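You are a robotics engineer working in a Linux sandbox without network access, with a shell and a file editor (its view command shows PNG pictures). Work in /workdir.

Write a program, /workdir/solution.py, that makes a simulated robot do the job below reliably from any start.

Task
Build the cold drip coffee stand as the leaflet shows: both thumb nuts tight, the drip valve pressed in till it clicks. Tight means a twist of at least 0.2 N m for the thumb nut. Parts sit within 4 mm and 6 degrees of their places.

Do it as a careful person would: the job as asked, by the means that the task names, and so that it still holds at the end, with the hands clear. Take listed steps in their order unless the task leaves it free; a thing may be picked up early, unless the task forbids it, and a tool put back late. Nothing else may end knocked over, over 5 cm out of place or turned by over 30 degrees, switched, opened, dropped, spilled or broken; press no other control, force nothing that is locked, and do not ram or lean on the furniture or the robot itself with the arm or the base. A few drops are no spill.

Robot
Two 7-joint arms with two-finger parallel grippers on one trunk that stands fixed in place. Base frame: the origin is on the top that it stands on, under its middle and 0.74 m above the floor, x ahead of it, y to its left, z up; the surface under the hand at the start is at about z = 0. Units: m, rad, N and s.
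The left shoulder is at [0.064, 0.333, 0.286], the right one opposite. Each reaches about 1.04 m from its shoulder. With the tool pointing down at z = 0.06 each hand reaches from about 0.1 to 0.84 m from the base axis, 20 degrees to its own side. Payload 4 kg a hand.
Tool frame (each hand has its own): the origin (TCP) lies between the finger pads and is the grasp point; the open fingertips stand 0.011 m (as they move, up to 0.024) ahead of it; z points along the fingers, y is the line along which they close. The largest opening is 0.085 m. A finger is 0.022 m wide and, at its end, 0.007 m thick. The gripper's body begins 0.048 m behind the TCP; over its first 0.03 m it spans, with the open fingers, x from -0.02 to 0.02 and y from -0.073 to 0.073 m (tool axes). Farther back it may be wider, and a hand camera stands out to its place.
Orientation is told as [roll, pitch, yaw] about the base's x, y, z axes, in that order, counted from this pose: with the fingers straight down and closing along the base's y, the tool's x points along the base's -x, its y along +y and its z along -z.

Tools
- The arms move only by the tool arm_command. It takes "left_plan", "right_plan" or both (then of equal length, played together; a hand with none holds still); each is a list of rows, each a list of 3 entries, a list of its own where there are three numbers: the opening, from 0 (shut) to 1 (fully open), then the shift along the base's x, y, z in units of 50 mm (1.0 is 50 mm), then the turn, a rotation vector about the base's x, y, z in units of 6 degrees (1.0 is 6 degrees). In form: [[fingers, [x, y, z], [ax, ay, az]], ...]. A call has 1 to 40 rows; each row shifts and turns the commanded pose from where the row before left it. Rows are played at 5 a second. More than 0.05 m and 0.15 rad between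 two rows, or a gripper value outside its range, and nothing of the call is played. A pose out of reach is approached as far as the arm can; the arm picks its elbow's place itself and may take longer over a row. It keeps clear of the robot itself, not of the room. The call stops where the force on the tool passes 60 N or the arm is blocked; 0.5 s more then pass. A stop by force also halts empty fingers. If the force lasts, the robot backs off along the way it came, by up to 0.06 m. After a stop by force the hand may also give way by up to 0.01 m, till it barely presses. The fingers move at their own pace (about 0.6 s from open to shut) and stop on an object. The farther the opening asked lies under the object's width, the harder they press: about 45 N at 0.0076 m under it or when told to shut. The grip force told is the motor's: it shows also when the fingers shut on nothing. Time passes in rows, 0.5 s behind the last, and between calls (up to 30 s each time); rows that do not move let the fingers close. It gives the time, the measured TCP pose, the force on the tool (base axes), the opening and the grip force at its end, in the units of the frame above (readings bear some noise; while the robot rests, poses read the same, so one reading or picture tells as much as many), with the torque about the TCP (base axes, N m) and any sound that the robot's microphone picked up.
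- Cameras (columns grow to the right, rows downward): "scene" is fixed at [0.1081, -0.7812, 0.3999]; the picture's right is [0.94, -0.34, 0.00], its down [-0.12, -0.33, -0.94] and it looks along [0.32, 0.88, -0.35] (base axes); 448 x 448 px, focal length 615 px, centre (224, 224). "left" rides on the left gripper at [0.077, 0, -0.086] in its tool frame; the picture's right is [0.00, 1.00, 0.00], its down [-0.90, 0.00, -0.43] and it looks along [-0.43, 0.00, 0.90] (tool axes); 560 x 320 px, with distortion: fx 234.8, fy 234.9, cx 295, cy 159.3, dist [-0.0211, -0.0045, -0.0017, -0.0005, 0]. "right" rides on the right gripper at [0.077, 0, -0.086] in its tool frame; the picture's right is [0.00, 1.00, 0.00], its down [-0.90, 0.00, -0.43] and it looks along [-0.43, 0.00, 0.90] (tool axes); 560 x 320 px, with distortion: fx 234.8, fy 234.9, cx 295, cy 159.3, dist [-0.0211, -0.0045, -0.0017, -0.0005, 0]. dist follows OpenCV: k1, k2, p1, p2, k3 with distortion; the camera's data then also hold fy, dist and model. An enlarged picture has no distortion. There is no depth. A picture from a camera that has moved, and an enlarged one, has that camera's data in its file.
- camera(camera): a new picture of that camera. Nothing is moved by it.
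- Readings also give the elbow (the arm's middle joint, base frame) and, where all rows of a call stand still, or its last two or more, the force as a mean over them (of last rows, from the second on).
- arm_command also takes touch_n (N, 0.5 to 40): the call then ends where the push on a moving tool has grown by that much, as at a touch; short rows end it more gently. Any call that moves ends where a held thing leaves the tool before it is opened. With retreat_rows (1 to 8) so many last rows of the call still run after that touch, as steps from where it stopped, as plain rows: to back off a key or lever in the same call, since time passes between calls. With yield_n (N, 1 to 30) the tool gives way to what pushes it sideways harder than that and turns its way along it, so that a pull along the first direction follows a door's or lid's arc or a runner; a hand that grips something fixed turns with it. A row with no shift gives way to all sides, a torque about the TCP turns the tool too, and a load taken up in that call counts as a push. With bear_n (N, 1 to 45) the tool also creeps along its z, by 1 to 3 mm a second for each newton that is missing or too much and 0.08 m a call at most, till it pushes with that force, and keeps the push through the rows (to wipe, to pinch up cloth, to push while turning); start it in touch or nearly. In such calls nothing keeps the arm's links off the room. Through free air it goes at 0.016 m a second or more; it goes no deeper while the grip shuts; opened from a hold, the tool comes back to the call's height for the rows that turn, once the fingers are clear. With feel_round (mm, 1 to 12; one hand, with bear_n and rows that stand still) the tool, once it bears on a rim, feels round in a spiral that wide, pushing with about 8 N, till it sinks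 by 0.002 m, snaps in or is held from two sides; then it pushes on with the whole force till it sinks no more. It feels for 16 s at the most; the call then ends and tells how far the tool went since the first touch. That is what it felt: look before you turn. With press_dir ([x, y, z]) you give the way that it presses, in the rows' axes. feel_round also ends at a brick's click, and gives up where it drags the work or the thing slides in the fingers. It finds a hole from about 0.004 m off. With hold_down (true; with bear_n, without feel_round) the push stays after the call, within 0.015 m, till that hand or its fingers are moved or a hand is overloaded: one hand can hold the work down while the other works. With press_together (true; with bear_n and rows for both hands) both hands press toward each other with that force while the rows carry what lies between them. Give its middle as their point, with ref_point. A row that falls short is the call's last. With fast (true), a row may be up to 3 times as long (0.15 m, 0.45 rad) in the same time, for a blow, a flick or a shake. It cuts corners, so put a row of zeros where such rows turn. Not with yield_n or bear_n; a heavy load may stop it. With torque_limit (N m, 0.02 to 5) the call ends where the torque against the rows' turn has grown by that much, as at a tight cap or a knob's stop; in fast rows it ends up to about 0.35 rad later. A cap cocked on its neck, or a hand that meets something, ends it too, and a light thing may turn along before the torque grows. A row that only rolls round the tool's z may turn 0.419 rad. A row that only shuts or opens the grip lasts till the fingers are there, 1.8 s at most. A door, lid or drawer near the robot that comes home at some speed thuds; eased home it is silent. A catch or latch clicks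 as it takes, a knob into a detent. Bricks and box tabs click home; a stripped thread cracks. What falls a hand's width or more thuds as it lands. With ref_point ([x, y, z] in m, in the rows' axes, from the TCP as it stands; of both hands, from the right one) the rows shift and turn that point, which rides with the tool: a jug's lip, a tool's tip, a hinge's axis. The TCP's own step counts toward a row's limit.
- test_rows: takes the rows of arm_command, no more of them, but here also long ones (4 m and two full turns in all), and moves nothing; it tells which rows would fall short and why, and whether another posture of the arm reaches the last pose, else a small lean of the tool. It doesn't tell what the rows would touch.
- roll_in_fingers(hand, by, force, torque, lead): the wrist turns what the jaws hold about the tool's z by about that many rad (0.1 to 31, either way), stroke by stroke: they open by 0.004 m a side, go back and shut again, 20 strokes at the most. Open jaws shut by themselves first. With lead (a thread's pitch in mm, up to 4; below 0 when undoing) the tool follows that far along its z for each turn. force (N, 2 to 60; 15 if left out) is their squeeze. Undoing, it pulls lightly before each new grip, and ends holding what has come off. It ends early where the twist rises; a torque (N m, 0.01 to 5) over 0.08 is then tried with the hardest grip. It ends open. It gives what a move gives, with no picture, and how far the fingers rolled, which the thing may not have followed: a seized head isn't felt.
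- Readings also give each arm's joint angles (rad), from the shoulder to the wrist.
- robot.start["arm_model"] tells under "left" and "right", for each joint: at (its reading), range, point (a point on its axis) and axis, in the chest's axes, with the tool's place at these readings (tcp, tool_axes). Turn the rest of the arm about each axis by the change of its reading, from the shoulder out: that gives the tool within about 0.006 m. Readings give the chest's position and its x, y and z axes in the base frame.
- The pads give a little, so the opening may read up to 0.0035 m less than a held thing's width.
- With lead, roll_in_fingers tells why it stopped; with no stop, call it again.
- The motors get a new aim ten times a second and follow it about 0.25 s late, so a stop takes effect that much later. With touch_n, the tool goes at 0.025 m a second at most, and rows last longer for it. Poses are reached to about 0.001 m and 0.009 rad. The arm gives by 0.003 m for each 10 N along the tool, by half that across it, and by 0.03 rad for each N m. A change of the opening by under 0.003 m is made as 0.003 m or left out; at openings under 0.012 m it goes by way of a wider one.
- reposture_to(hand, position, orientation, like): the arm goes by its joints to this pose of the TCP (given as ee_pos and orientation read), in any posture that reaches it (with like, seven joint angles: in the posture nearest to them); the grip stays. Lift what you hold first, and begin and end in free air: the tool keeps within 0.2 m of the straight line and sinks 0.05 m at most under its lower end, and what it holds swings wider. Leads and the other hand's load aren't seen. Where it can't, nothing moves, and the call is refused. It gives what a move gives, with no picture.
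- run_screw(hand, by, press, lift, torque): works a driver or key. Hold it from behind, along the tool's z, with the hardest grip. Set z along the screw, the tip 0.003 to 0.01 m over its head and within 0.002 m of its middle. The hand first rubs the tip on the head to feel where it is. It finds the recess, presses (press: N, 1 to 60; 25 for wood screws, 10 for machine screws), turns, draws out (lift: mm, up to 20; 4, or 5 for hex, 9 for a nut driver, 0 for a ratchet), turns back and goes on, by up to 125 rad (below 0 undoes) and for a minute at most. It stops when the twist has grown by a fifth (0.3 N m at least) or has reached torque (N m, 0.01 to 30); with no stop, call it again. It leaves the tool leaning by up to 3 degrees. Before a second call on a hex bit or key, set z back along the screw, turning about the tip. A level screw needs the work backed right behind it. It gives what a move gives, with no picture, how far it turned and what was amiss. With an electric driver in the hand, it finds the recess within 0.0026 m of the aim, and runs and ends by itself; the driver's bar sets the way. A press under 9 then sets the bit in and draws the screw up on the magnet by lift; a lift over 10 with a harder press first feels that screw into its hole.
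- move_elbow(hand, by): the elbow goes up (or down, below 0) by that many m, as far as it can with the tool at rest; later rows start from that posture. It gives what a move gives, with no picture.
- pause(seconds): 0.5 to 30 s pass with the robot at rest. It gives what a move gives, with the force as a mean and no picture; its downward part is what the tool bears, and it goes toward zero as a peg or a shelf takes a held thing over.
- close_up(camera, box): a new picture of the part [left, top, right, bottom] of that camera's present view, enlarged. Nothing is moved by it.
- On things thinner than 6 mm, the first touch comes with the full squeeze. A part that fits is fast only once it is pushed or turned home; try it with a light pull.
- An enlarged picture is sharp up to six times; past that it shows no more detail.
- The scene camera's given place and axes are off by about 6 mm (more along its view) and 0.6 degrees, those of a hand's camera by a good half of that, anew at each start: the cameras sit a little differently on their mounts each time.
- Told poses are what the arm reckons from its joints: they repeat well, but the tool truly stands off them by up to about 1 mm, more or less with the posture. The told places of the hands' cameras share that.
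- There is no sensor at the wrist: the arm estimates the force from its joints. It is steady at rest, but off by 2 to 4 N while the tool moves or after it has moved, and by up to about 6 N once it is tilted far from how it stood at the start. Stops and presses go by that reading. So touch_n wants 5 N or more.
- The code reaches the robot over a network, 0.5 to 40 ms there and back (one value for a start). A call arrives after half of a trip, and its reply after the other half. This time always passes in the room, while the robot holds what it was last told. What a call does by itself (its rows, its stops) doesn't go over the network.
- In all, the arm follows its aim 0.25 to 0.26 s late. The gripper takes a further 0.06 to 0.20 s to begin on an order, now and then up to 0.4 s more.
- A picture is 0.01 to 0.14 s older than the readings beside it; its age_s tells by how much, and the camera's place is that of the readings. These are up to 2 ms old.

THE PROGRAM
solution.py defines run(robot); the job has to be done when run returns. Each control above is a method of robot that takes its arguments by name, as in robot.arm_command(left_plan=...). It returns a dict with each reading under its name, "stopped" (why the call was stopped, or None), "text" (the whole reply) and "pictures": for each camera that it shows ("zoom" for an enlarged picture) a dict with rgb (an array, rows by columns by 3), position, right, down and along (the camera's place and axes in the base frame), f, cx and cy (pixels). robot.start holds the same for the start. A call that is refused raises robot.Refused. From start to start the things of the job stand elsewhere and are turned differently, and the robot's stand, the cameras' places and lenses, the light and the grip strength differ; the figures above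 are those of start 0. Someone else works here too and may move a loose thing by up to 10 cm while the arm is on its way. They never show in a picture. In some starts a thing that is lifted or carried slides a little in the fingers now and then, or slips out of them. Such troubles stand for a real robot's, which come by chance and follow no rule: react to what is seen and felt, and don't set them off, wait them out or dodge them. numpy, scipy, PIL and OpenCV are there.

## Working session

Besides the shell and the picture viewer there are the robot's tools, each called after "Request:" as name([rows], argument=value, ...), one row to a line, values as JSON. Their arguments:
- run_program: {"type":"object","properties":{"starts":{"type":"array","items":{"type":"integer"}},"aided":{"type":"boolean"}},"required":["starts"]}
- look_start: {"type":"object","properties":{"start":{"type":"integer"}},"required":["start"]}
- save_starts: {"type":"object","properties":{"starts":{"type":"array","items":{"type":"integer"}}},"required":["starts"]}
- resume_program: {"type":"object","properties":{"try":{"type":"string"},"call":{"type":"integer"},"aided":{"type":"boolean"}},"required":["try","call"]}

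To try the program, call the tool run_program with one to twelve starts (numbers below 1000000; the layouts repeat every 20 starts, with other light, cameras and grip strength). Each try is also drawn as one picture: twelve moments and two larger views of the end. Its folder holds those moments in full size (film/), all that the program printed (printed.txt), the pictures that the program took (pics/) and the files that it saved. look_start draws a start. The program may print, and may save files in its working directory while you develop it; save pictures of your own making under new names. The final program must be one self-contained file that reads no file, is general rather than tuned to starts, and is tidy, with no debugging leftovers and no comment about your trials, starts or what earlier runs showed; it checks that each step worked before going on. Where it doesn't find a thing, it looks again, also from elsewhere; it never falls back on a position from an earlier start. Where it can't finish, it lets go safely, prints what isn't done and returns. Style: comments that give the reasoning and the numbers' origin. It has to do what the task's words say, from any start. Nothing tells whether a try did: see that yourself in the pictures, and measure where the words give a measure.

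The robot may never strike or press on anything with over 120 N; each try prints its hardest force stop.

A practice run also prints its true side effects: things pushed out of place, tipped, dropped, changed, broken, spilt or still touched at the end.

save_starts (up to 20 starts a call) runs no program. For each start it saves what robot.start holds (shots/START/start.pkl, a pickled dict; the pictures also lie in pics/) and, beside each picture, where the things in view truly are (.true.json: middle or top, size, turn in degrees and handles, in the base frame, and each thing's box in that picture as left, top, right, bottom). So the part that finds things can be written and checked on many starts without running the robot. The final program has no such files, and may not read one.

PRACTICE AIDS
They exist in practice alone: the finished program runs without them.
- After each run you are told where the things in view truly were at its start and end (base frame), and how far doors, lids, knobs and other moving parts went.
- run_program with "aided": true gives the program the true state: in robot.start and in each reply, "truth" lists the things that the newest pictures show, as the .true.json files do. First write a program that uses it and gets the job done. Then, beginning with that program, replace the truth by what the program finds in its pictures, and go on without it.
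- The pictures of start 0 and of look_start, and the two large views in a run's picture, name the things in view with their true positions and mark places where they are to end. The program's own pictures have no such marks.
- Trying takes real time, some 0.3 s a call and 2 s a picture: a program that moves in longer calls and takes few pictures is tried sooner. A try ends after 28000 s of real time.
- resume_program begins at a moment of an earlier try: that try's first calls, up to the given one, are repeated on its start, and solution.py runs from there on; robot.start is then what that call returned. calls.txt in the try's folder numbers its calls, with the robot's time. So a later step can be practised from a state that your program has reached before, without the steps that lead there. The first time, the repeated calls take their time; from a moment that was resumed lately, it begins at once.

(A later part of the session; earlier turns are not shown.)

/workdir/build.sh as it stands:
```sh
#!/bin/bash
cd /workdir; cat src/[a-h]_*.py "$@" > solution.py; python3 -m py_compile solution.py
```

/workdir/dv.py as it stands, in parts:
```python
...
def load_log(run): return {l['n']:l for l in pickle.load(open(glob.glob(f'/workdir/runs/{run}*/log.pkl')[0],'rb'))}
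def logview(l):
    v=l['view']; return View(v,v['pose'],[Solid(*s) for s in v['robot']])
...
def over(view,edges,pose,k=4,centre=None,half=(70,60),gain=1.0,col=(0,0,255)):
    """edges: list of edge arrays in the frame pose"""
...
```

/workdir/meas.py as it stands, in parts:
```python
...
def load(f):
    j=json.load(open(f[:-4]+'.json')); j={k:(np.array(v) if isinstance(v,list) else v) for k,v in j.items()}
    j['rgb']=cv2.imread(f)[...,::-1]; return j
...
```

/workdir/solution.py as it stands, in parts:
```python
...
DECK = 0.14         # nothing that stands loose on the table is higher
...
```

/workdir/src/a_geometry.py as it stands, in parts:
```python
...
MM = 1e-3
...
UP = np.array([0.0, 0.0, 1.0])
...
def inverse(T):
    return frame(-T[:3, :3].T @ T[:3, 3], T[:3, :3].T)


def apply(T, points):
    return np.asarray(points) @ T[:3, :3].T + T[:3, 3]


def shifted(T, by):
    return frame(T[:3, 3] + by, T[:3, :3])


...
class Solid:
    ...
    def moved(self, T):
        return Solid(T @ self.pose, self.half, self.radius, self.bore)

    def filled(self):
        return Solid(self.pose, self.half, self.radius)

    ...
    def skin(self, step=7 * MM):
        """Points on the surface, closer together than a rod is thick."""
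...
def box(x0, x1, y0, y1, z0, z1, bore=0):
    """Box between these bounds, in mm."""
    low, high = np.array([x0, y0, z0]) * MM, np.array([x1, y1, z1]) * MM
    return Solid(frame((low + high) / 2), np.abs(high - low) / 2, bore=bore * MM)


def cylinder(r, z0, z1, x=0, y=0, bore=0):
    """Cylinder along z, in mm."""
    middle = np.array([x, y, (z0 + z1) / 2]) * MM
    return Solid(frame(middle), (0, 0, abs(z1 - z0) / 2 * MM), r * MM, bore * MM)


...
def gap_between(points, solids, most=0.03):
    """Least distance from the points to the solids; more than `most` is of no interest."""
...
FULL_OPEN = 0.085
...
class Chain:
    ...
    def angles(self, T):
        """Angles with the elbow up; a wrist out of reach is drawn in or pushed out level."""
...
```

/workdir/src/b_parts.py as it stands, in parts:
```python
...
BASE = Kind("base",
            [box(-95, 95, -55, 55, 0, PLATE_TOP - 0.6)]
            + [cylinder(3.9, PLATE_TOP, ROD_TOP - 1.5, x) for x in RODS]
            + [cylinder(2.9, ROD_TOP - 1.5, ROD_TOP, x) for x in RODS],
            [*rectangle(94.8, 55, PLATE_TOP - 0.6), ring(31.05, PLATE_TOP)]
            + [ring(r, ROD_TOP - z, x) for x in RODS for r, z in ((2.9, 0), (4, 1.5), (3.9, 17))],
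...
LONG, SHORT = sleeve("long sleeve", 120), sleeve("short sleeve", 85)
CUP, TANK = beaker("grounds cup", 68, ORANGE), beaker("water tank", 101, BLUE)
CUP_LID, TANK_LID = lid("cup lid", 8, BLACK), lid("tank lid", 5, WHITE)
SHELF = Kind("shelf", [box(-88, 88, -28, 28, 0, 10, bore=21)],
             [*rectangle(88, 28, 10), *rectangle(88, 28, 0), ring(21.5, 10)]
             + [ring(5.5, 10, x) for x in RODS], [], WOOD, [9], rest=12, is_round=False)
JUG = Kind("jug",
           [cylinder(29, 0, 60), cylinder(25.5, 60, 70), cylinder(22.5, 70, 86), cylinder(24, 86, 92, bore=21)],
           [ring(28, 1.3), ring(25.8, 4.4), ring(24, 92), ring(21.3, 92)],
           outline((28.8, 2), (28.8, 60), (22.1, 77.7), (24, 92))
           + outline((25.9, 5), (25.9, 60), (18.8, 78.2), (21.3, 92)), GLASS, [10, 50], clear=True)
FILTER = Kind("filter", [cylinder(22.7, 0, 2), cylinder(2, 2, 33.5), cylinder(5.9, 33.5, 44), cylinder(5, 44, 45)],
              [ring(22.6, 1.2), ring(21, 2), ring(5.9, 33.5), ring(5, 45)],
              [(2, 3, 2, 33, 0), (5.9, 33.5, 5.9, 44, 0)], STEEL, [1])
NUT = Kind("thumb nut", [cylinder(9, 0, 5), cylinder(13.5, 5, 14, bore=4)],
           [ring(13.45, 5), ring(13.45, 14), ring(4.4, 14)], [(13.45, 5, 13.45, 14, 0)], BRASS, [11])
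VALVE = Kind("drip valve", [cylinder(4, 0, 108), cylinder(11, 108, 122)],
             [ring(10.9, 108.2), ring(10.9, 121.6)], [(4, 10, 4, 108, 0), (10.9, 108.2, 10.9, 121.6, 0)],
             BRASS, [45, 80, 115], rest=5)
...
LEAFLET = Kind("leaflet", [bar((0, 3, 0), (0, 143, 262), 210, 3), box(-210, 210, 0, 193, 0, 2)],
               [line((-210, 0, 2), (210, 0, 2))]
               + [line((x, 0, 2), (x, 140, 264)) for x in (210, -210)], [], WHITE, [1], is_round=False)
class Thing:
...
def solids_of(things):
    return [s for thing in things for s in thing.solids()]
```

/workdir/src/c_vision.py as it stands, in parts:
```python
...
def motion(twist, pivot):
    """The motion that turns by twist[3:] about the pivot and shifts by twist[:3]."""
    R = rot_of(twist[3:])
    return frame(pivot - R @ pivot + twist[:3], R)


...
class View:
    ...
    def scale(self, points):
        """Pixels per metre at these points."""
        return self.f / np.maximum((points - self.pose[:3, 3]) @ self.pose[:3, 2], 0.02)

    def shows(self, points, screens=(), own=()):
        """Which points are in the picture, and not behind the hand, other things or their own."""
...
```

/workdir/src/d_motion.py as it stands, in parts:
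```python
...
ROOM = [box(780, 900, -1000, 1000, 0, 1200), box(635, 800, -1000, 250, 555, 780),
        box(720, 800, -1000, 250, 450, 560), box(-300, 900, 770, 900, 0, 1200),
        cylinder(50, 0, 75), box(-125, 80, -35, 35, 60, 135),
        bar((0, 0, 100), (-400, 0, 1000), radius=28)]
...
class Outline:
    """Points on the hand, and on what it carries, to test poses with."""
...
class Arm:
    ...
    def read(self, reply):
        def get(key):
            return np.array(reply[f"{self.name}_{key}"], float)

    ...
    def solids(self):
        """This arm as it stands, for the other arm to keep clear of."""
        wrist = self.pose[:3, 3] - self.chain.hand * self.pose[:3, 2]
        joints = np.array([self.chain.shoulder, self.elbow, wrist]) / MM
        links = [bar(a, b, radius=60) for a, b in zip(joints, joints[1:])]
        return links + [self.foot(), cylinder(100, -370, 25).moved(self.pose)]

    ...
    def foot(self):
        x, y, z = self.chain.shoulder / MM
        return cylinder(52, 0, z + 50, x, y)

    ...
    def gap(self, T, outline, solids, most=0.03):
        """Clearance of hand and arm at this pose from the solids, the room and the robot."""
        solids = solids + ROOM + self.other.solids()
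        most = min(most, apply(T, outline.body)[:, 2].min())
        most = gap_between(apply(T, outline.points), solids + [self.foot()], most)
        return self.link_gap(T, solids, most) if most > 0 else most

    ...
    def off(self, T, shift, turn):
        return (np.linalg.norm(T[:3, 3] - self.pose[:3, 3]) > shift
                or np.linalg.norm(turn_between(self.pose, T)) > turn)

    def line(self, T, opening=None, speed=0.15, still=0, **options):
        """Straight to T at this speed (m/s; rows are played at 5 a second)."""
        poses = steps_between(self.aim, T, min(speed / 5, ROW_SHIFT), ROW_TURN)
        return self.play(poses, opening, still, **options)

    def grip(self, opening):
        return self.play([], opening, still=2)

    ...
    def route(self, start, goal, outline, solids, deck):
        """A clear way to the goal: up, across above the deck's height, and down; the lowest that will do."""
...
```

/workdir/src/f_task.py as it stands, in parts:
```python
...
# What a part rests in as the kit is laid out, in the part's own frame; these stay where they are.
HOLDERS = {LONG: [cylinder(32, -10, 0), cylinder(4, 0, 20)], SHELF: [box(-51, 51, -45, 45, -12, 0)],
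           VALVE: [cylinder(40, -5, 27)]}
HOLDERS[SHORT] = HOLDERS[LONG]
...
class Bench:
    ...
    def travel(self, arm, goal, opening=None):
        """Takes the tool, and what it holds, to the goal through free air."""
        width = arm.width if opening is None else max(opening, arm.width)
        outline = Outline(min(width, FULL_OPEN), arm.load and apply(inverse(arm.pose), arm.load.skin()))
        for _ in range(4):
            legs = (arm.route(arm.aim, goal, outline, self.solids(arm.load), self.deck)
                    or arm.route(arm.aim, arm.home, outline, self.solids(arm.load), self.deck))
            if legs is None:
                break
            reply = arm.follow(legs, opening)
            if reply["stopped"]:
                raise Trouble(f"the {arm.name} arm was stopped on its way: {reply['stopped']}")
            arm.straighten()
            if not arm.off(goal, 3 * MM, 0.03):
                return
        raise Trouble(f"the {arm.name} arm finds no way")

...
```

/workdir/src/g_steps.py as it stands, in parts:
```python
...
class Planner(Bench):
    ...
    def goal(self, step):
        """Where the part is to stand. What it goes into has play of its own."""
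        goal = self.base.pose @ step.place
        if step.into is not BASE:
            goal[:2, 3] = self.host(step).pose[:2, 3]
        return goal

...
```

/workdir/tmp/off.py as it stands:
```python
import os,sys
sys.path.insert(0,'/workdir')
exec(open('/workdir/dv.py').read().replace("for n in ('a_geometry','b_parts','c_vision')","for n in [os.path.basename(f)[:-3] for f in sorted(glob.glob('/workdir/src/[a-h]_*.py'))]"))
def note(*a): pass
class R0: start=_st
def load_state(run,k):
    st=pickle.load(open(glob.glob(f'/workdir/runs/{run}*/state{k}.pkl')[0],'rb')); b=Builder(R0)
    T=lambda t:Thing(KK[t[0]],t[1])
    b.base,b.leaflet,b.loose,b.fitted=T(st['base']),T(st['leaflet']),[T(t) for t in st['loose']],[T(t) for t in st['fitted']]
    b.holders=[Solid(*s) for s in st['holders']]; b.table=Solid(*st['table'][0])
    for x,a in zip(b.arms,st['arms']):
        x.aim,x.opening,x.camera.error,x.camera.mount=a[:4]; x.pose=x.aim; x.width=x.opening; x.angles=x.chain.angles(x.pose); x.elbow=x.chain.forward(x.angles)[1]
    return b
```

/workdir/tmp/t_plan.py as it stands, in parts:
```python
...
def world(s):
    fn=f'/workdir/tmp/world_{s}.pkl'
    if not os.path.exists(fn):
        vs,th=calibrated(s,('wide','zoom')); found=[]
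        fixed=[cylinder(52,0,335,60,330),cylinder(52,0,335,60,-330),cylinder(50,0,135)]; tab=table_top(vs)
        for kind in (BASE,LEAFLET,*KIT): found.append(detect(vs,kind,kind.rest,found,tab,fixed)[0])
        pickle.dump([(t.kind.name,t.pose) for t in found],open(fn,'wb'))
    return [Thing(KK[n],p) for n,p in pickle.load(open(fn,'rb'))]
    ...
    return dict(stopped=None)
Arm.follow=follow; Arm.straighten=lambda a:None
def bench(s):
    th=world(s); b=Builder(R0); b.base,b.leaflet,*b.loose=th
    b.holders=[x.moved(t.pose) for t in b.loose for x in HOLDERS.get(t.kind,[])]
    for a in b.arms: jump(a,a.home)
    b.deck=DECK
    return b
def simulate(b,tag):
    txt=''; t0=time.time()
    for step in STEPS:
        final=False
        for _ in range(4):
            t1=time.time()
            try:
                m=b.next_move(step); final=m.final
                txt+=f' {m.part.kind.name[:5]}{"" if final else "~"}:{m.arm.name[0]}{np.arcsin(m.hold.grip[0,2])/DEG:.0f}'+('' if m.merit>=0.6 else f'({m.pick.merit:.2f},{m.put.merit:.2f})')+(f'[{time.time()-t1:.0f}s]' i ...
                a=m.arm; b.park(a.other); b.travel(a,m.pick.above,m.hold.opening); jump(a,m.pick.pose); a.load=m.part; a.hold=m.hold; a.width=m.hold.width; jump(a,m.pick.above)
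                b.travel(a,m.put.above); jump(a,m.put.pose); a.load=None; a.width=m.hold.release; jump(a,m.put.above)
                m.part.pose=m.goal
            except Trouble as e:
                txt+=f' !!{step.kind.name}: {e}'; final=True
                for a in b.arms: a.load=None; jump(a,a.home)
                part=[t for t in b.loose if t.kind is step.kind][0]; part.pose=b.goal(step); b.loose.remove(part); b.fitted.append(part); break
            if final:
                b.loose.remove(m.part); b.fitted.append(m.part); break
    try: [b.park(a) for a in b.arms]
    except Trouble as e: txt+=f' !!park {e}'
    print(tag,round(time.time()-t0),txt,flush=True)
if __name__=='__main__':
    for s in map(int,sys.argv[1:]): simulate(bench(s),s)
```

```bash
            note("shot", arm.camera.look(apply(self.goal(step), step.rims), 20 * MM), arm, self)
            inside = step.mouth - 6 * MM
            deep = inside > step.bears + 10 * MM
            if not (deep and (self.sink(arm, inside, CREEP) or self.sink(arm, step.bears + 4 * MM))):
                self.sink(arm, step.bears - 6 * MM, CREEP)
            if abs(part.pose[2, 3] - step.bears) > 1.5 * MM:
                self.in_hand(arm)       # it may have slid in the fingers
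            note("seat", (part.pose[2, 3] - step.bears) / MM, (part.pose[:2, 3] - goal[:2, 3]) / MM)
            if abs(part.pose[2, 3] - step.bears) < 2.5 * MM:
                return
            note("RETRY", part.kind.name, (part.pose[2, 3] - step.bears) / MM)
            self.lift(arm, arm.pose[2, 3] + step.mouth + 15 * MM - part.pose[2, 3])
        raise Trouble(f"the {part.kind.name} does not go into its place")

    def put(self, move, step):
        arm, part = move.arm, move.part
        self.travel(arm, move.put.above)
        self.find_stand(arm, step)
        height = max(part.pose[2, 3], self.top() + 0.02)
        if step.kind is not JUG:        # the recess is too far down to be seen better from aside
            self.step_aside(arm, apply(self.goal(step), step.rims))
            self.find_mouth(arm, step)
        self.in_hand(arm)
        arm.line(self.bringing(arm, self.goal(step), height), still=1)
        if height > step.mouth + 40 * MM and self.sink(arm, step.mouth + 20 * MM):
            raise Trouble(f"the {part.kind.name} met something on its way down")
        try:
            self.insert(arm, step)
        except Slip:
            # Once through the mouth it falls into its place, as the next picture has to show.
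            if part.pose[2, 3] > step.mouth:
                raise
            note("SLIPPED IN", part.kind.name)
        goal = self.goal(step)
        if step.kind is VALVE and arm.load:
            self.press(arm)
        else:
            goal[2, 3] = step.bears
        self.let_go(move, goal)
        self.loose.remove(part)
        self.fitted.append(part)

    def press(self, arm):
        """Pushes the valve down till it clicks. The arm gives 3 mm for 10 N: 14 mm are the 45 N of the grip."""
        start = arm.aim
        for depth in np.arange(2, 15, 2) * MM:
            if self.clicked(arm):
                break
            arm.line(shifted(start, -UP * depth), speed=CREEP, still=1)
            note("press", depth / MM, (arm.pose[:3, 3] - start[:3, 3]) / MM, arm.force, arm.sounds)

    @staticmethod
    def clicked(arm):
        return any(word in sound for sound in arm.sounds for word in ("snap", "click"))

    def at_part(self, move):
        """Takes the open hand to its hold on the part as that now stands, with the heading that it has."""
        arm, part = move.arm, move.part
        spin = yaw_of(arm.pose @ inverse(move.hold.grip)) - yaw_of(part.pose)
        arm.line(move.hold.tool(part.pose, spin), move.hold.release, speed=0.02, still=1)

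    def click_home(self, move):
        """Sees to it that the valve has clicked, with a new grip if need be."""
        arm = move.arm
        for _ in range(2):
            if not self.clicked(arm):
                self.at_part(move)
                arm.grip(0.0)
                self.press(arm)
                self.let_go(move, move.part.pose)
        if not self.clicked(arm):
            raise Trouble("the drip valve does not click")

    def tighten(self, move, step):
        """Runs the nut down its rod, and tightens it."""
        arm, nut = move.arm, move.part
        along = np.array([[0, 0, 1.0, 0, 0, 0]])

        def roll(by, torque):
            # The light squeeze slips at about 0.2 N m, so the nut cannot be overrun; the torque
            # is then reached slowly, with the hardest grip.
            reply = arm.read(self.robot.roll_in_fingers(hand=arm.name, by=by, force=15, torque=torque,
                                                        lead=PITCH * np.sign(by)))
            arm.aim, arm.opening = arm.pose, arm.width
            note("screw", by, torque, reply["stopped"], reply["fingers rolled"], reply["strokes"], arm.pose[:3, 3] / MM, arm.width / MM)
            return "torque" in str(reply["stopped"])

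        for _ in range(8):
            self.at_part(move)
            tight = roll(min(16, 4 + 2 * np.pi * abs(nut.pose[2, 3] - step.place[2, 3]) / (PITCH * MM)), 0.3)
            found = self.locate(arm, [nut], np.vstack([on_table(0.3 * MM), along * 3 * MM]),
                                np.vstack([on_table(1 * MM), along * 7 * MM]))
            if not seen(NUT, found):
                raise Trouble("the thumb nut is not seen on its rod")
            nut.pose = found.moved @ nut.pose
            note("nut", (nut.pose[2, 3] - step.place[2, 3]) / MM)
            if tight and nut.pose[2, 3] < step.place[2, 3] + 1.5 * MM:
                # The twist is read to about 0.1 N m, hence twice the 0.2 N m that count as tight.
                roll(0.5, 0.4)
                return
            if tight:
                note("BINDS")
                roll(-6.5, 0.4)     # it binds above the shelf: back by a turn, and anew
        raise Trouble("the thumb nut does not come tight")

    def place(self, step):
        """Gets a part to its place, and returns the move that did it, with the open hand still at the part."""
        for _ in range(ATTEMPTS):
            move = self.next_move(step)
            note("STEP", move.part.kind.name, move.final, move.arm.name, np.round(np.arcsin(move.hold.grip[0, 2]) / DEG), move.merit)
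            try:
                self.park(move.arm.other)
                move.arm.sounds.clear()
                if not move.arm.load:
                    self.pick(move)
                if move.final:
                    self.put(move, step)
                    return move
                self.set_down(move)
            except Trouble as trouble:
                print(f"Looking again, since {trouble}.")
                note("trouble", trouble)
                self.withdraw(move)
                self.review()
        raise Trouble(f"the {step.kind.name} is not in its place after {ATTEMPTS} attempts")

    def do(self, step):
        move = self.place(step)
        try:
            if step.kind is NUT:
                self.tighten(move, step)
            if step.kind is VALVE:
                self.click_home(move)
        finally:
            self.lift(move.arm, move.put.above[2, 3])

    def leave(self):
        """Sets down what is still held, and takes both hands out of the way."""
        for arm in self.arms:
            with contextlib.suppress(Trouble):
                move = arm.load and self.plan_aside(arm.load)
                if move:
                    self.park(arm.other)
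                    self.set_down(move)
        for arm in self.arms:
            with contextlib.suppress(Trouble):
                self.park(arm)


ATTEMPTS = 10
E
git mv 2>/dev/null; rm src/g_job.py
python3 - <<'E'
p='/workdir/src/dev.py'; s=open(p).read()
s=s.replace("            b.do(STEPS[k]); print(k,end=' ')\n","            b.do(STEPS[k]); print(k,end=' ')\n")
s=s.replace("        say(traceback.format_exc()); print('ENDED',repr(e))\n","        say(traceback.format_exc()); print('ENDED',repr(e))\n    try: b.leave()\n    except Exception as e: say(traceback.format_exc()); print('LEAVE',repr(e))\n")
s=s.replace("    elif tag=='STATE':","    elif tag=='short' and 'changed by as much' in str(a[1]): pass\n    elif tag=='STATE':")
s=s.replace("""    else: (both if""","""    else: (both if""").replace("(('' if tag=='STEP' else '  ')+tag,","((f'[{CALLS[0]}] ' if tag in ('STEP','trouble') else '  ')+tag,")
open(p,'w').write(s)
p='/workdir/tmp/t_plan.py'; s=open(p).read()
s=s.replace("b.park_pose(a)","a.home").replace("m,final=b.next_move(step)","m=b.next_move(step); final=m.final").replace("{m.hold.tilt/DEG:.0f}","{np.arcsin(m.hold.grip[0,2])/DEG:.0f}")
s=s.replace("detect(vs,kind,found,tab,fixed)","detect(vs,kind,kind.rest,found,tab,fixed)").replace("a.load=m.part;","a.load=m.part; a.hold=m.hold;").replace("    for a in b.arms: jump(a,a.home)\n    return b","    for a in b.arms: jump(a,a.home)\n    b.deck=DECK\n    return b")
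open(p,'w').write(s)
E
export OMP_NUM_THREADS=1 OPENBLAS_NUM_THREADS=1; (timeout 560 python3 tmp/t_plan.py 20 21 22 23 24 25 26 27 28 29 > tmp/p1.txt 2>&1 & timeout 560 python3 tmp/t_plan.py 30 31 32 33 34 35 36 37 38 39 > tmp/p2.txt 2>&1; wait); cat tmp/p1.txt tmp/p2.txt
```

```text
20 23  long :r45 long :l45 jug:r50 shelf:l0 groun:r0 filte:l0 cup l:r0 short:l45 short:l45 shelf:l0 thumb:l0 thumb~:l20 thumb:r0 water:r0 tank :l0 drip :r20
21 26  long :l45 long :l45 jug:l0(1.00,0.51) shelf:r0 groun:r0 filte:r0 cup l:r0 short:l45 short:l45 shelf:l0 thumb:l0 thumb:r0 water:l0 tank :r0 drip :r20
22 26  long :l45 long :l45 jug:l0(1.00,0.51)[9s] shelf:r0 groun:l15 filte:l0 cup l:r15 short:l45 short:l45 shelf:r0 thumb:l0 thumb:r0 water:r0 tank :r28 drip :r20
23 20  long :l45 long :l45 jug:l0(1.00,0.51) shelf:l0(0.36,0.68) groun:r0 filte:r0 cup l:r15 short:l45 short:l45 shelf:r10(0.34,1.00) thumb:l0 thumb~:l20 thumb:l0 water:r0 tank :r0 drip :r20
24 25  long :l45 long :l45 jug:l50 shelf:r0 groun:r0 filte:r0 cup l:l0 short:l45 short:l45 shelf:r0 thumb:l0 thumb:l0 water:r0 tank :r0 drip :r20
25 42  long :l45 long :l45 jug:l-50[10s] shelf:r0 groun:l15 filte:l0 cup l:l15 short:l45 short:l45 shelf~:r-20(0.43,0.81)[12s] shelf:l0 thumb:l0 thumb:l0 water:l0 tank :r0 drip :r20
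26 23  long :r45 long :l45 jug:l50 shelf:l0(0.45,0.67) groun:l0 filte:l0 cup l:l15 short:l45 short:l45 shelf:r10(0.34,1.00) thumb:l0 thumb:r0(0.51,1.00) !!thumb nut: the right arm finds no way water:r0 tank :r0 drip :r20
27 30  long :l45 long :r45 jug:l50 shelf:l0 groun:r0 filte:l0 cup l:l0 short:l45 short:l45 shelf:l0(0.59,1.00) thumb:l0 thumb~:r30 thumb:l0 water:l0 tank :l0 drip :r20
28 27  long :l45 long :l45 jug:r50 shelf:r0 groun:l0 filte:r0 cup l:l0 short:l45 short:l45 shelf:r0 thumb:l0 thumb~:l20 thumb:r0 water:r0 tank :r15 drip :r20
29 24  long :l45 long :l45 jug:r50 shelf:l0 groun:r0 filte:l0 cup l:r0 short:l45 short:l45 shelf:r0 thumb:l0 thumb:r0 water:r0 tank :l0 drip :r20
30 25  long :l45 long :l45 jug:r50 shelf:r0 groun:r0 filte:l0 cup l:r0 short:l45 short:l45 shelf:r10(0.33,1.00) thumb:l0 thumb:l0 water:l0 tank :r0 drip :r20
31 27  long :r45 long :r45 jug:r50 shelf:l0(0.56,0.68) groun:l0 filte:l0 cup l:l0 short:l45 short:l45 shelf:r10(0.33,1.00) thumb~:l30 thumb:l0 thumb~:l20 thumb:l0 water:r0 tank :r0 drip :r20
32 25  long :l45 long :l45 jug:r-50 shelf:l0(0.50,0.68) groun:l0 filte:l0 cup l:r0 short:l45 short:l45 shelf:r10(0.31,1.00) thumb:l0 thumb:r0 water:r0 tank :l0 drip :r20
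33 28  long :l45 long :l45 jug:r-50 shelf:r0(0.55,0.68) groun:l0 filte:r0 cup l:l0 short:l45 short:l45 shelf:l10(0.32,1.00) thumb:l0 thumb~:l20 thumb:r0 water:r0 tank :r0 drip :l20
34 20  long :l45 long :l45 jug:l50 shelf:r0 groun:l0 filte:l0 cup l:r0 short:l45 short:l45 shelf:r0 thumb:l0 thumb~:l20 thumb:r0 water:r0 tank :l15 drip :r20
35 25  long :l45 long :l45 jug:l50 shelf:r0 groun:r0 filte:r0 cup l:r0 short:l45 short:l45 shelf:r0 thumb:l0 thumb:l0(0.26,1.00) water:r15 tank :r0 drip :r20
36 23  long :l45 long :l45 jug:r50 shelf:r0 groun:r15 filte:l0 cup l:r0 short:l45 short:l45 shelf:r0 thumb:l0 thumb:l0 water:l0 tank :r0 drip :r20
37 20  long :l45 long :l45 jug:l50 shelf:r0 groun:r0 filte:l0 cup l:r0 short:l45 short:l45 shelf:r0 thumb:l0 thumb~:l20 thumb:r0 water:r0 tank :l0 drip :r20
38 24  long :l45 long :l45 jug:r50 shelf:r0 groun:r0 filte:r0 cup l:l15 short:l45 short:l45 shelf:l0 thumb:l0 thumb:l0 water:r0 tank :r0 drip :r20
39 53  long :l45 long :l45 jug:r50 shelf~:r0[28s] shelf:l0 groun:r0 filte:r0 cup l:r0 short:l45 short:l45 shelf~:l20 shelf:l0 thumb:l0 thumb:l0(0.28,1.00) water:l0 tank :l0 drip :r20
```

```bash
cd /workdir && cat > tmp/t1.py <<'E'
__name__='x'
exec(open('/workdir/tmp/t_plan.py').read())
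b=bench(26)
old=Bench.travel
def tr(self,arm,goal,opening=None):
    try: old(self,arm,goal,opening)
    except Trouble:
        print('FAIL',arm.name,arm.pose[:3,3],arm.chain.angles(arm.pose),goal[:3,3],arm.chain.angles(goal),arm.load,arm.width,opening,arm.other.pose[:3,3])
        for w in (0.027,0.047,0.085):
            o=Outline(w); print(w,arm.gap(arm.pose,o,self.solids(arm.load)),arm.gap(goal,o,self.solids(arm.load)),arm.route(arm.home,goal,o,self.solids(),DECK) is None)
        raise
Bench.travel=tr
simulate(b,26)
L=load_log('027')
v=logview(L[100]); 
E
python3 tmp/t1.py; grep -n "locate shelf" runs/027_start0/notes.txt | head -4
```

```text
FAIL right [ 0.37 -0.62  0.4 ] [-0.752  0.266  0.     1.248 -0.     1.627  0.819] [0.15  0.23  0.167] [1.412 0.724 0.    1.255 0.    1.163 0.19 ] None 0.047 0.047 [0.37 0.62 0.4 ]
0.027 0.029999999999999992 0.0060772633796045 False
0.047 0.029999999999999992 0.0060772633796045 False
0.085 0.029999999999999992 0.0060772633796045 True
26 22  long :r45 long :l45 jug:l50 shelf:l0(0.45,0.67) groun:l0 filte:l0 cup l:l15 short:l45 short:l45 shelf:r10(0.34,1.00) thumb:l0 thumb:r0(0.51,1.00) !!thumb nut: the right arm finds no way water:r0 tank :r0 drip :r20
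126:  #30 locate shelf: sup 0.77 n 224 shift [-0.04 -0.74  0.  ] turn [ 0.    0.   -0.04]
128:  #31 locate shelf: sup 0.69 n 167 shift [ 0.17 -0.35  0.  ] turn [ 0.    0.   -0.08]
144:  #39 locate shelf: sup 0.79 n 119 shift [-0.11 -0.09 -0.44] turn [0. 0. 0.]
161:  #44 locate shelf: sup 0.82 n 117 shift [-0.07  0.09  0.16] turn [-0.01 -0.01  0.25]
```

```bash
cd /workdir && cat > tmp/t1.py <<'E'
exec(open('/workdir/tmp/off.py').read())
L=load_log('027'); b=load_state('027',0)
sh=[t for t in b.loose if t.kind is SHELF]
E_=[line((x,-45,12),(x,45,12)) for x in (-51,-39,39,51)]+[line((-45,y,z),(45,y,z)) for y,z in ((-6,12),(6,12))]
ims=[]
for n,l in L.items():
    if n<30: continue
    v=logview(l)
    for t in sh:
        P=shifted(t.pose,-UP*0.012)
        if v.shows(apply(P,np.vstack(E_)[:,:3])).mean()>0.6 and (n>85 or n>36 and t is sh[0] and 0): ims.append((v.scale(P[:3,3][None])[0],n,over(v,[e[::2] for e in E_],P,k=3,half=(100,80))))
ims.sort(key=lambda x:-x[0]); print([(round(a),n) for a,n,_ in ims])
cv2.imwrite('tmp/m.png',np.hstack([i[2] for i in ims[:2]]))
E
python3 tmp/t1.py
```

```text
[(1537, 91), (1456, 90), (1450, 90), (1018, 146), (843, 92), (840, 92), (739, 160), (701, 136), (673, 160), (657, 156), (606, 156), (551, 157), (551, 158), (548, 93), (508, 157), (508, 158), (464, 98), (461, 99), (419, 96), (419, 97), (408, 95)]
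```

View /workdir/tmp/m.png

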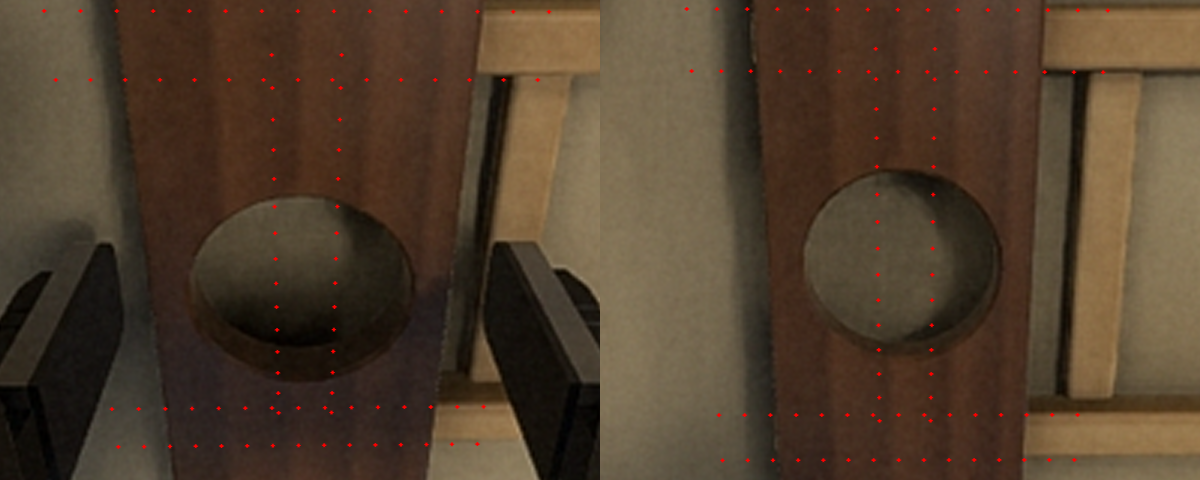

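```bash
cd /workdir && python3 - <<'E'
p='src/f_task.py'; s=open(p).read()
s=s.replace('''HOLDERS = {LONG: [cylinder(32, -10, 0), cylinder(4, 0, 20)], SHELF: [box(-51, 51, -45, 45, -12, 0)],
           VALVE: [cylinder(40, -5, 27)]}''','''HOLDERS = {LONG: [cylinder(32, -10, 0), cylinder(4, 0, 20)], VALVE: [cylinder(40, -5, 27)],
           SHELF: [box(-51, -39, -45, 45, -12, 0), box(39, 51, -45, 45, -12, 0), box(-39, 39, -49, 49, -12, -5)]}''')
s=s.replace('''        width = arm.width if opening is None else max(opening, arm.width)
        outline = Outline(min(width, FULL_OPEN), arm.load and apply(inverse(arm.pose), arm.load.skin()))
        for _ in range(4):
''','''        if opening is not None and opening < arm.width - 3 * MM:
            arm.grip(opening)
        outline = Outline(opening or arm.width, arm.load and apply(inverse(arm.pose), arm.load.skin()))
        for _ in range(4):
''')
open(p,'w').write(s)
p='tmp/t_plan.py'; s=open(p).read()
s=s.replace("Arm.follow=follow;","Arm.grip=lambda a,o:setattr(a,'width',o); Arm.follow=follow;")
s=s.replace("if __name__=='__main__':\n    for s in map(int,sys.argv[1:]): simulate(bench(s),s)",'''def random_bench(seed):
    rng=np.random.default_rng(seed); W=[world(s) for s in range(20,40)]; b=bench(20)
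    groups=[(BASE,),(LEAFLET,),(SHELF,),(LONG,SHORT),(VALVE,),(TANK,),(CUP,),(NUT,),(NUT,),(CUP_LID,),(TANK_LID,),(FILTER,),(JUG,)]
    while True:
        th=[]; sol=[a.foot() for a in b.arms]+ROOM[-3:-1]; hol=[]
        for g in groups:
            for _ in range(60):
                ts=[t for t in W[rng.integers(20)] if t.kind in g]
                if g==(NUT,): ts=[ts[rng.integers(2)]]
                M=motion(np.r_[rng.normal(0,0.012 if g==(LEAFLET,) else 0.025,2),0,0,0,rng.uniform(-3,3) if g==(BASE,) else rng.normal(0,0.02 if g==(LEAFLET,) else 0.15)],ts[0].pose[:3,3])
                ts=[Thing(t.kind,M@t.pose) for t in ts]; hs=[x.moved(t.pose) for t in ts for x in HOLDERS.get(t.kind,[])]
                pts=np.vstack([t.skin() for t in ts]+[h.skin() for h in hs])
                if gap_between(pts,[s.filled() for s in sol])>0.02 and (g==(LEAFLET,) or pts[:,0].min()>0.02): break
            else: break
            th+=ts; hol+=hs; sol+=solids_of(ts)+hs
        else: break
    b.base,b.leaflet,*b.loose=th; b.holders=hol
    return b
if __name__=='__main__':
    for s in map(int,sys.argv[1:]): simulate(bench(s) if s<100 else random_bench(s),s)''')
s=s.replace("for _ in range(4):\n            t1","for _ in range(8):\n            t1")
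open(p,'w').write(s)
E
export OMP_NUM_THREADS=1 OPENBLAS_NUM_THREADS=1; nohup python3 tmp/t_plan.py 26 25 39 $(seq 100 139) > tmp/p1.txt 2>&1 &
nohup python3 tmp/t_plan.py 31 23 $(seq 140 179) > tmp/p2.txt 2>&1 &
sleep 1; echo None > tmp/resume.txt; ./build.sh src/dev.py
```

```text
(no output)
```

```bash
cd /workdir && df -h . | tail -1; du -sh runs/027_start0 runs
```

```text
/dev/vda        252G  2.3G   79G   3% /
156M	runs/027_start0
659M	runs
```

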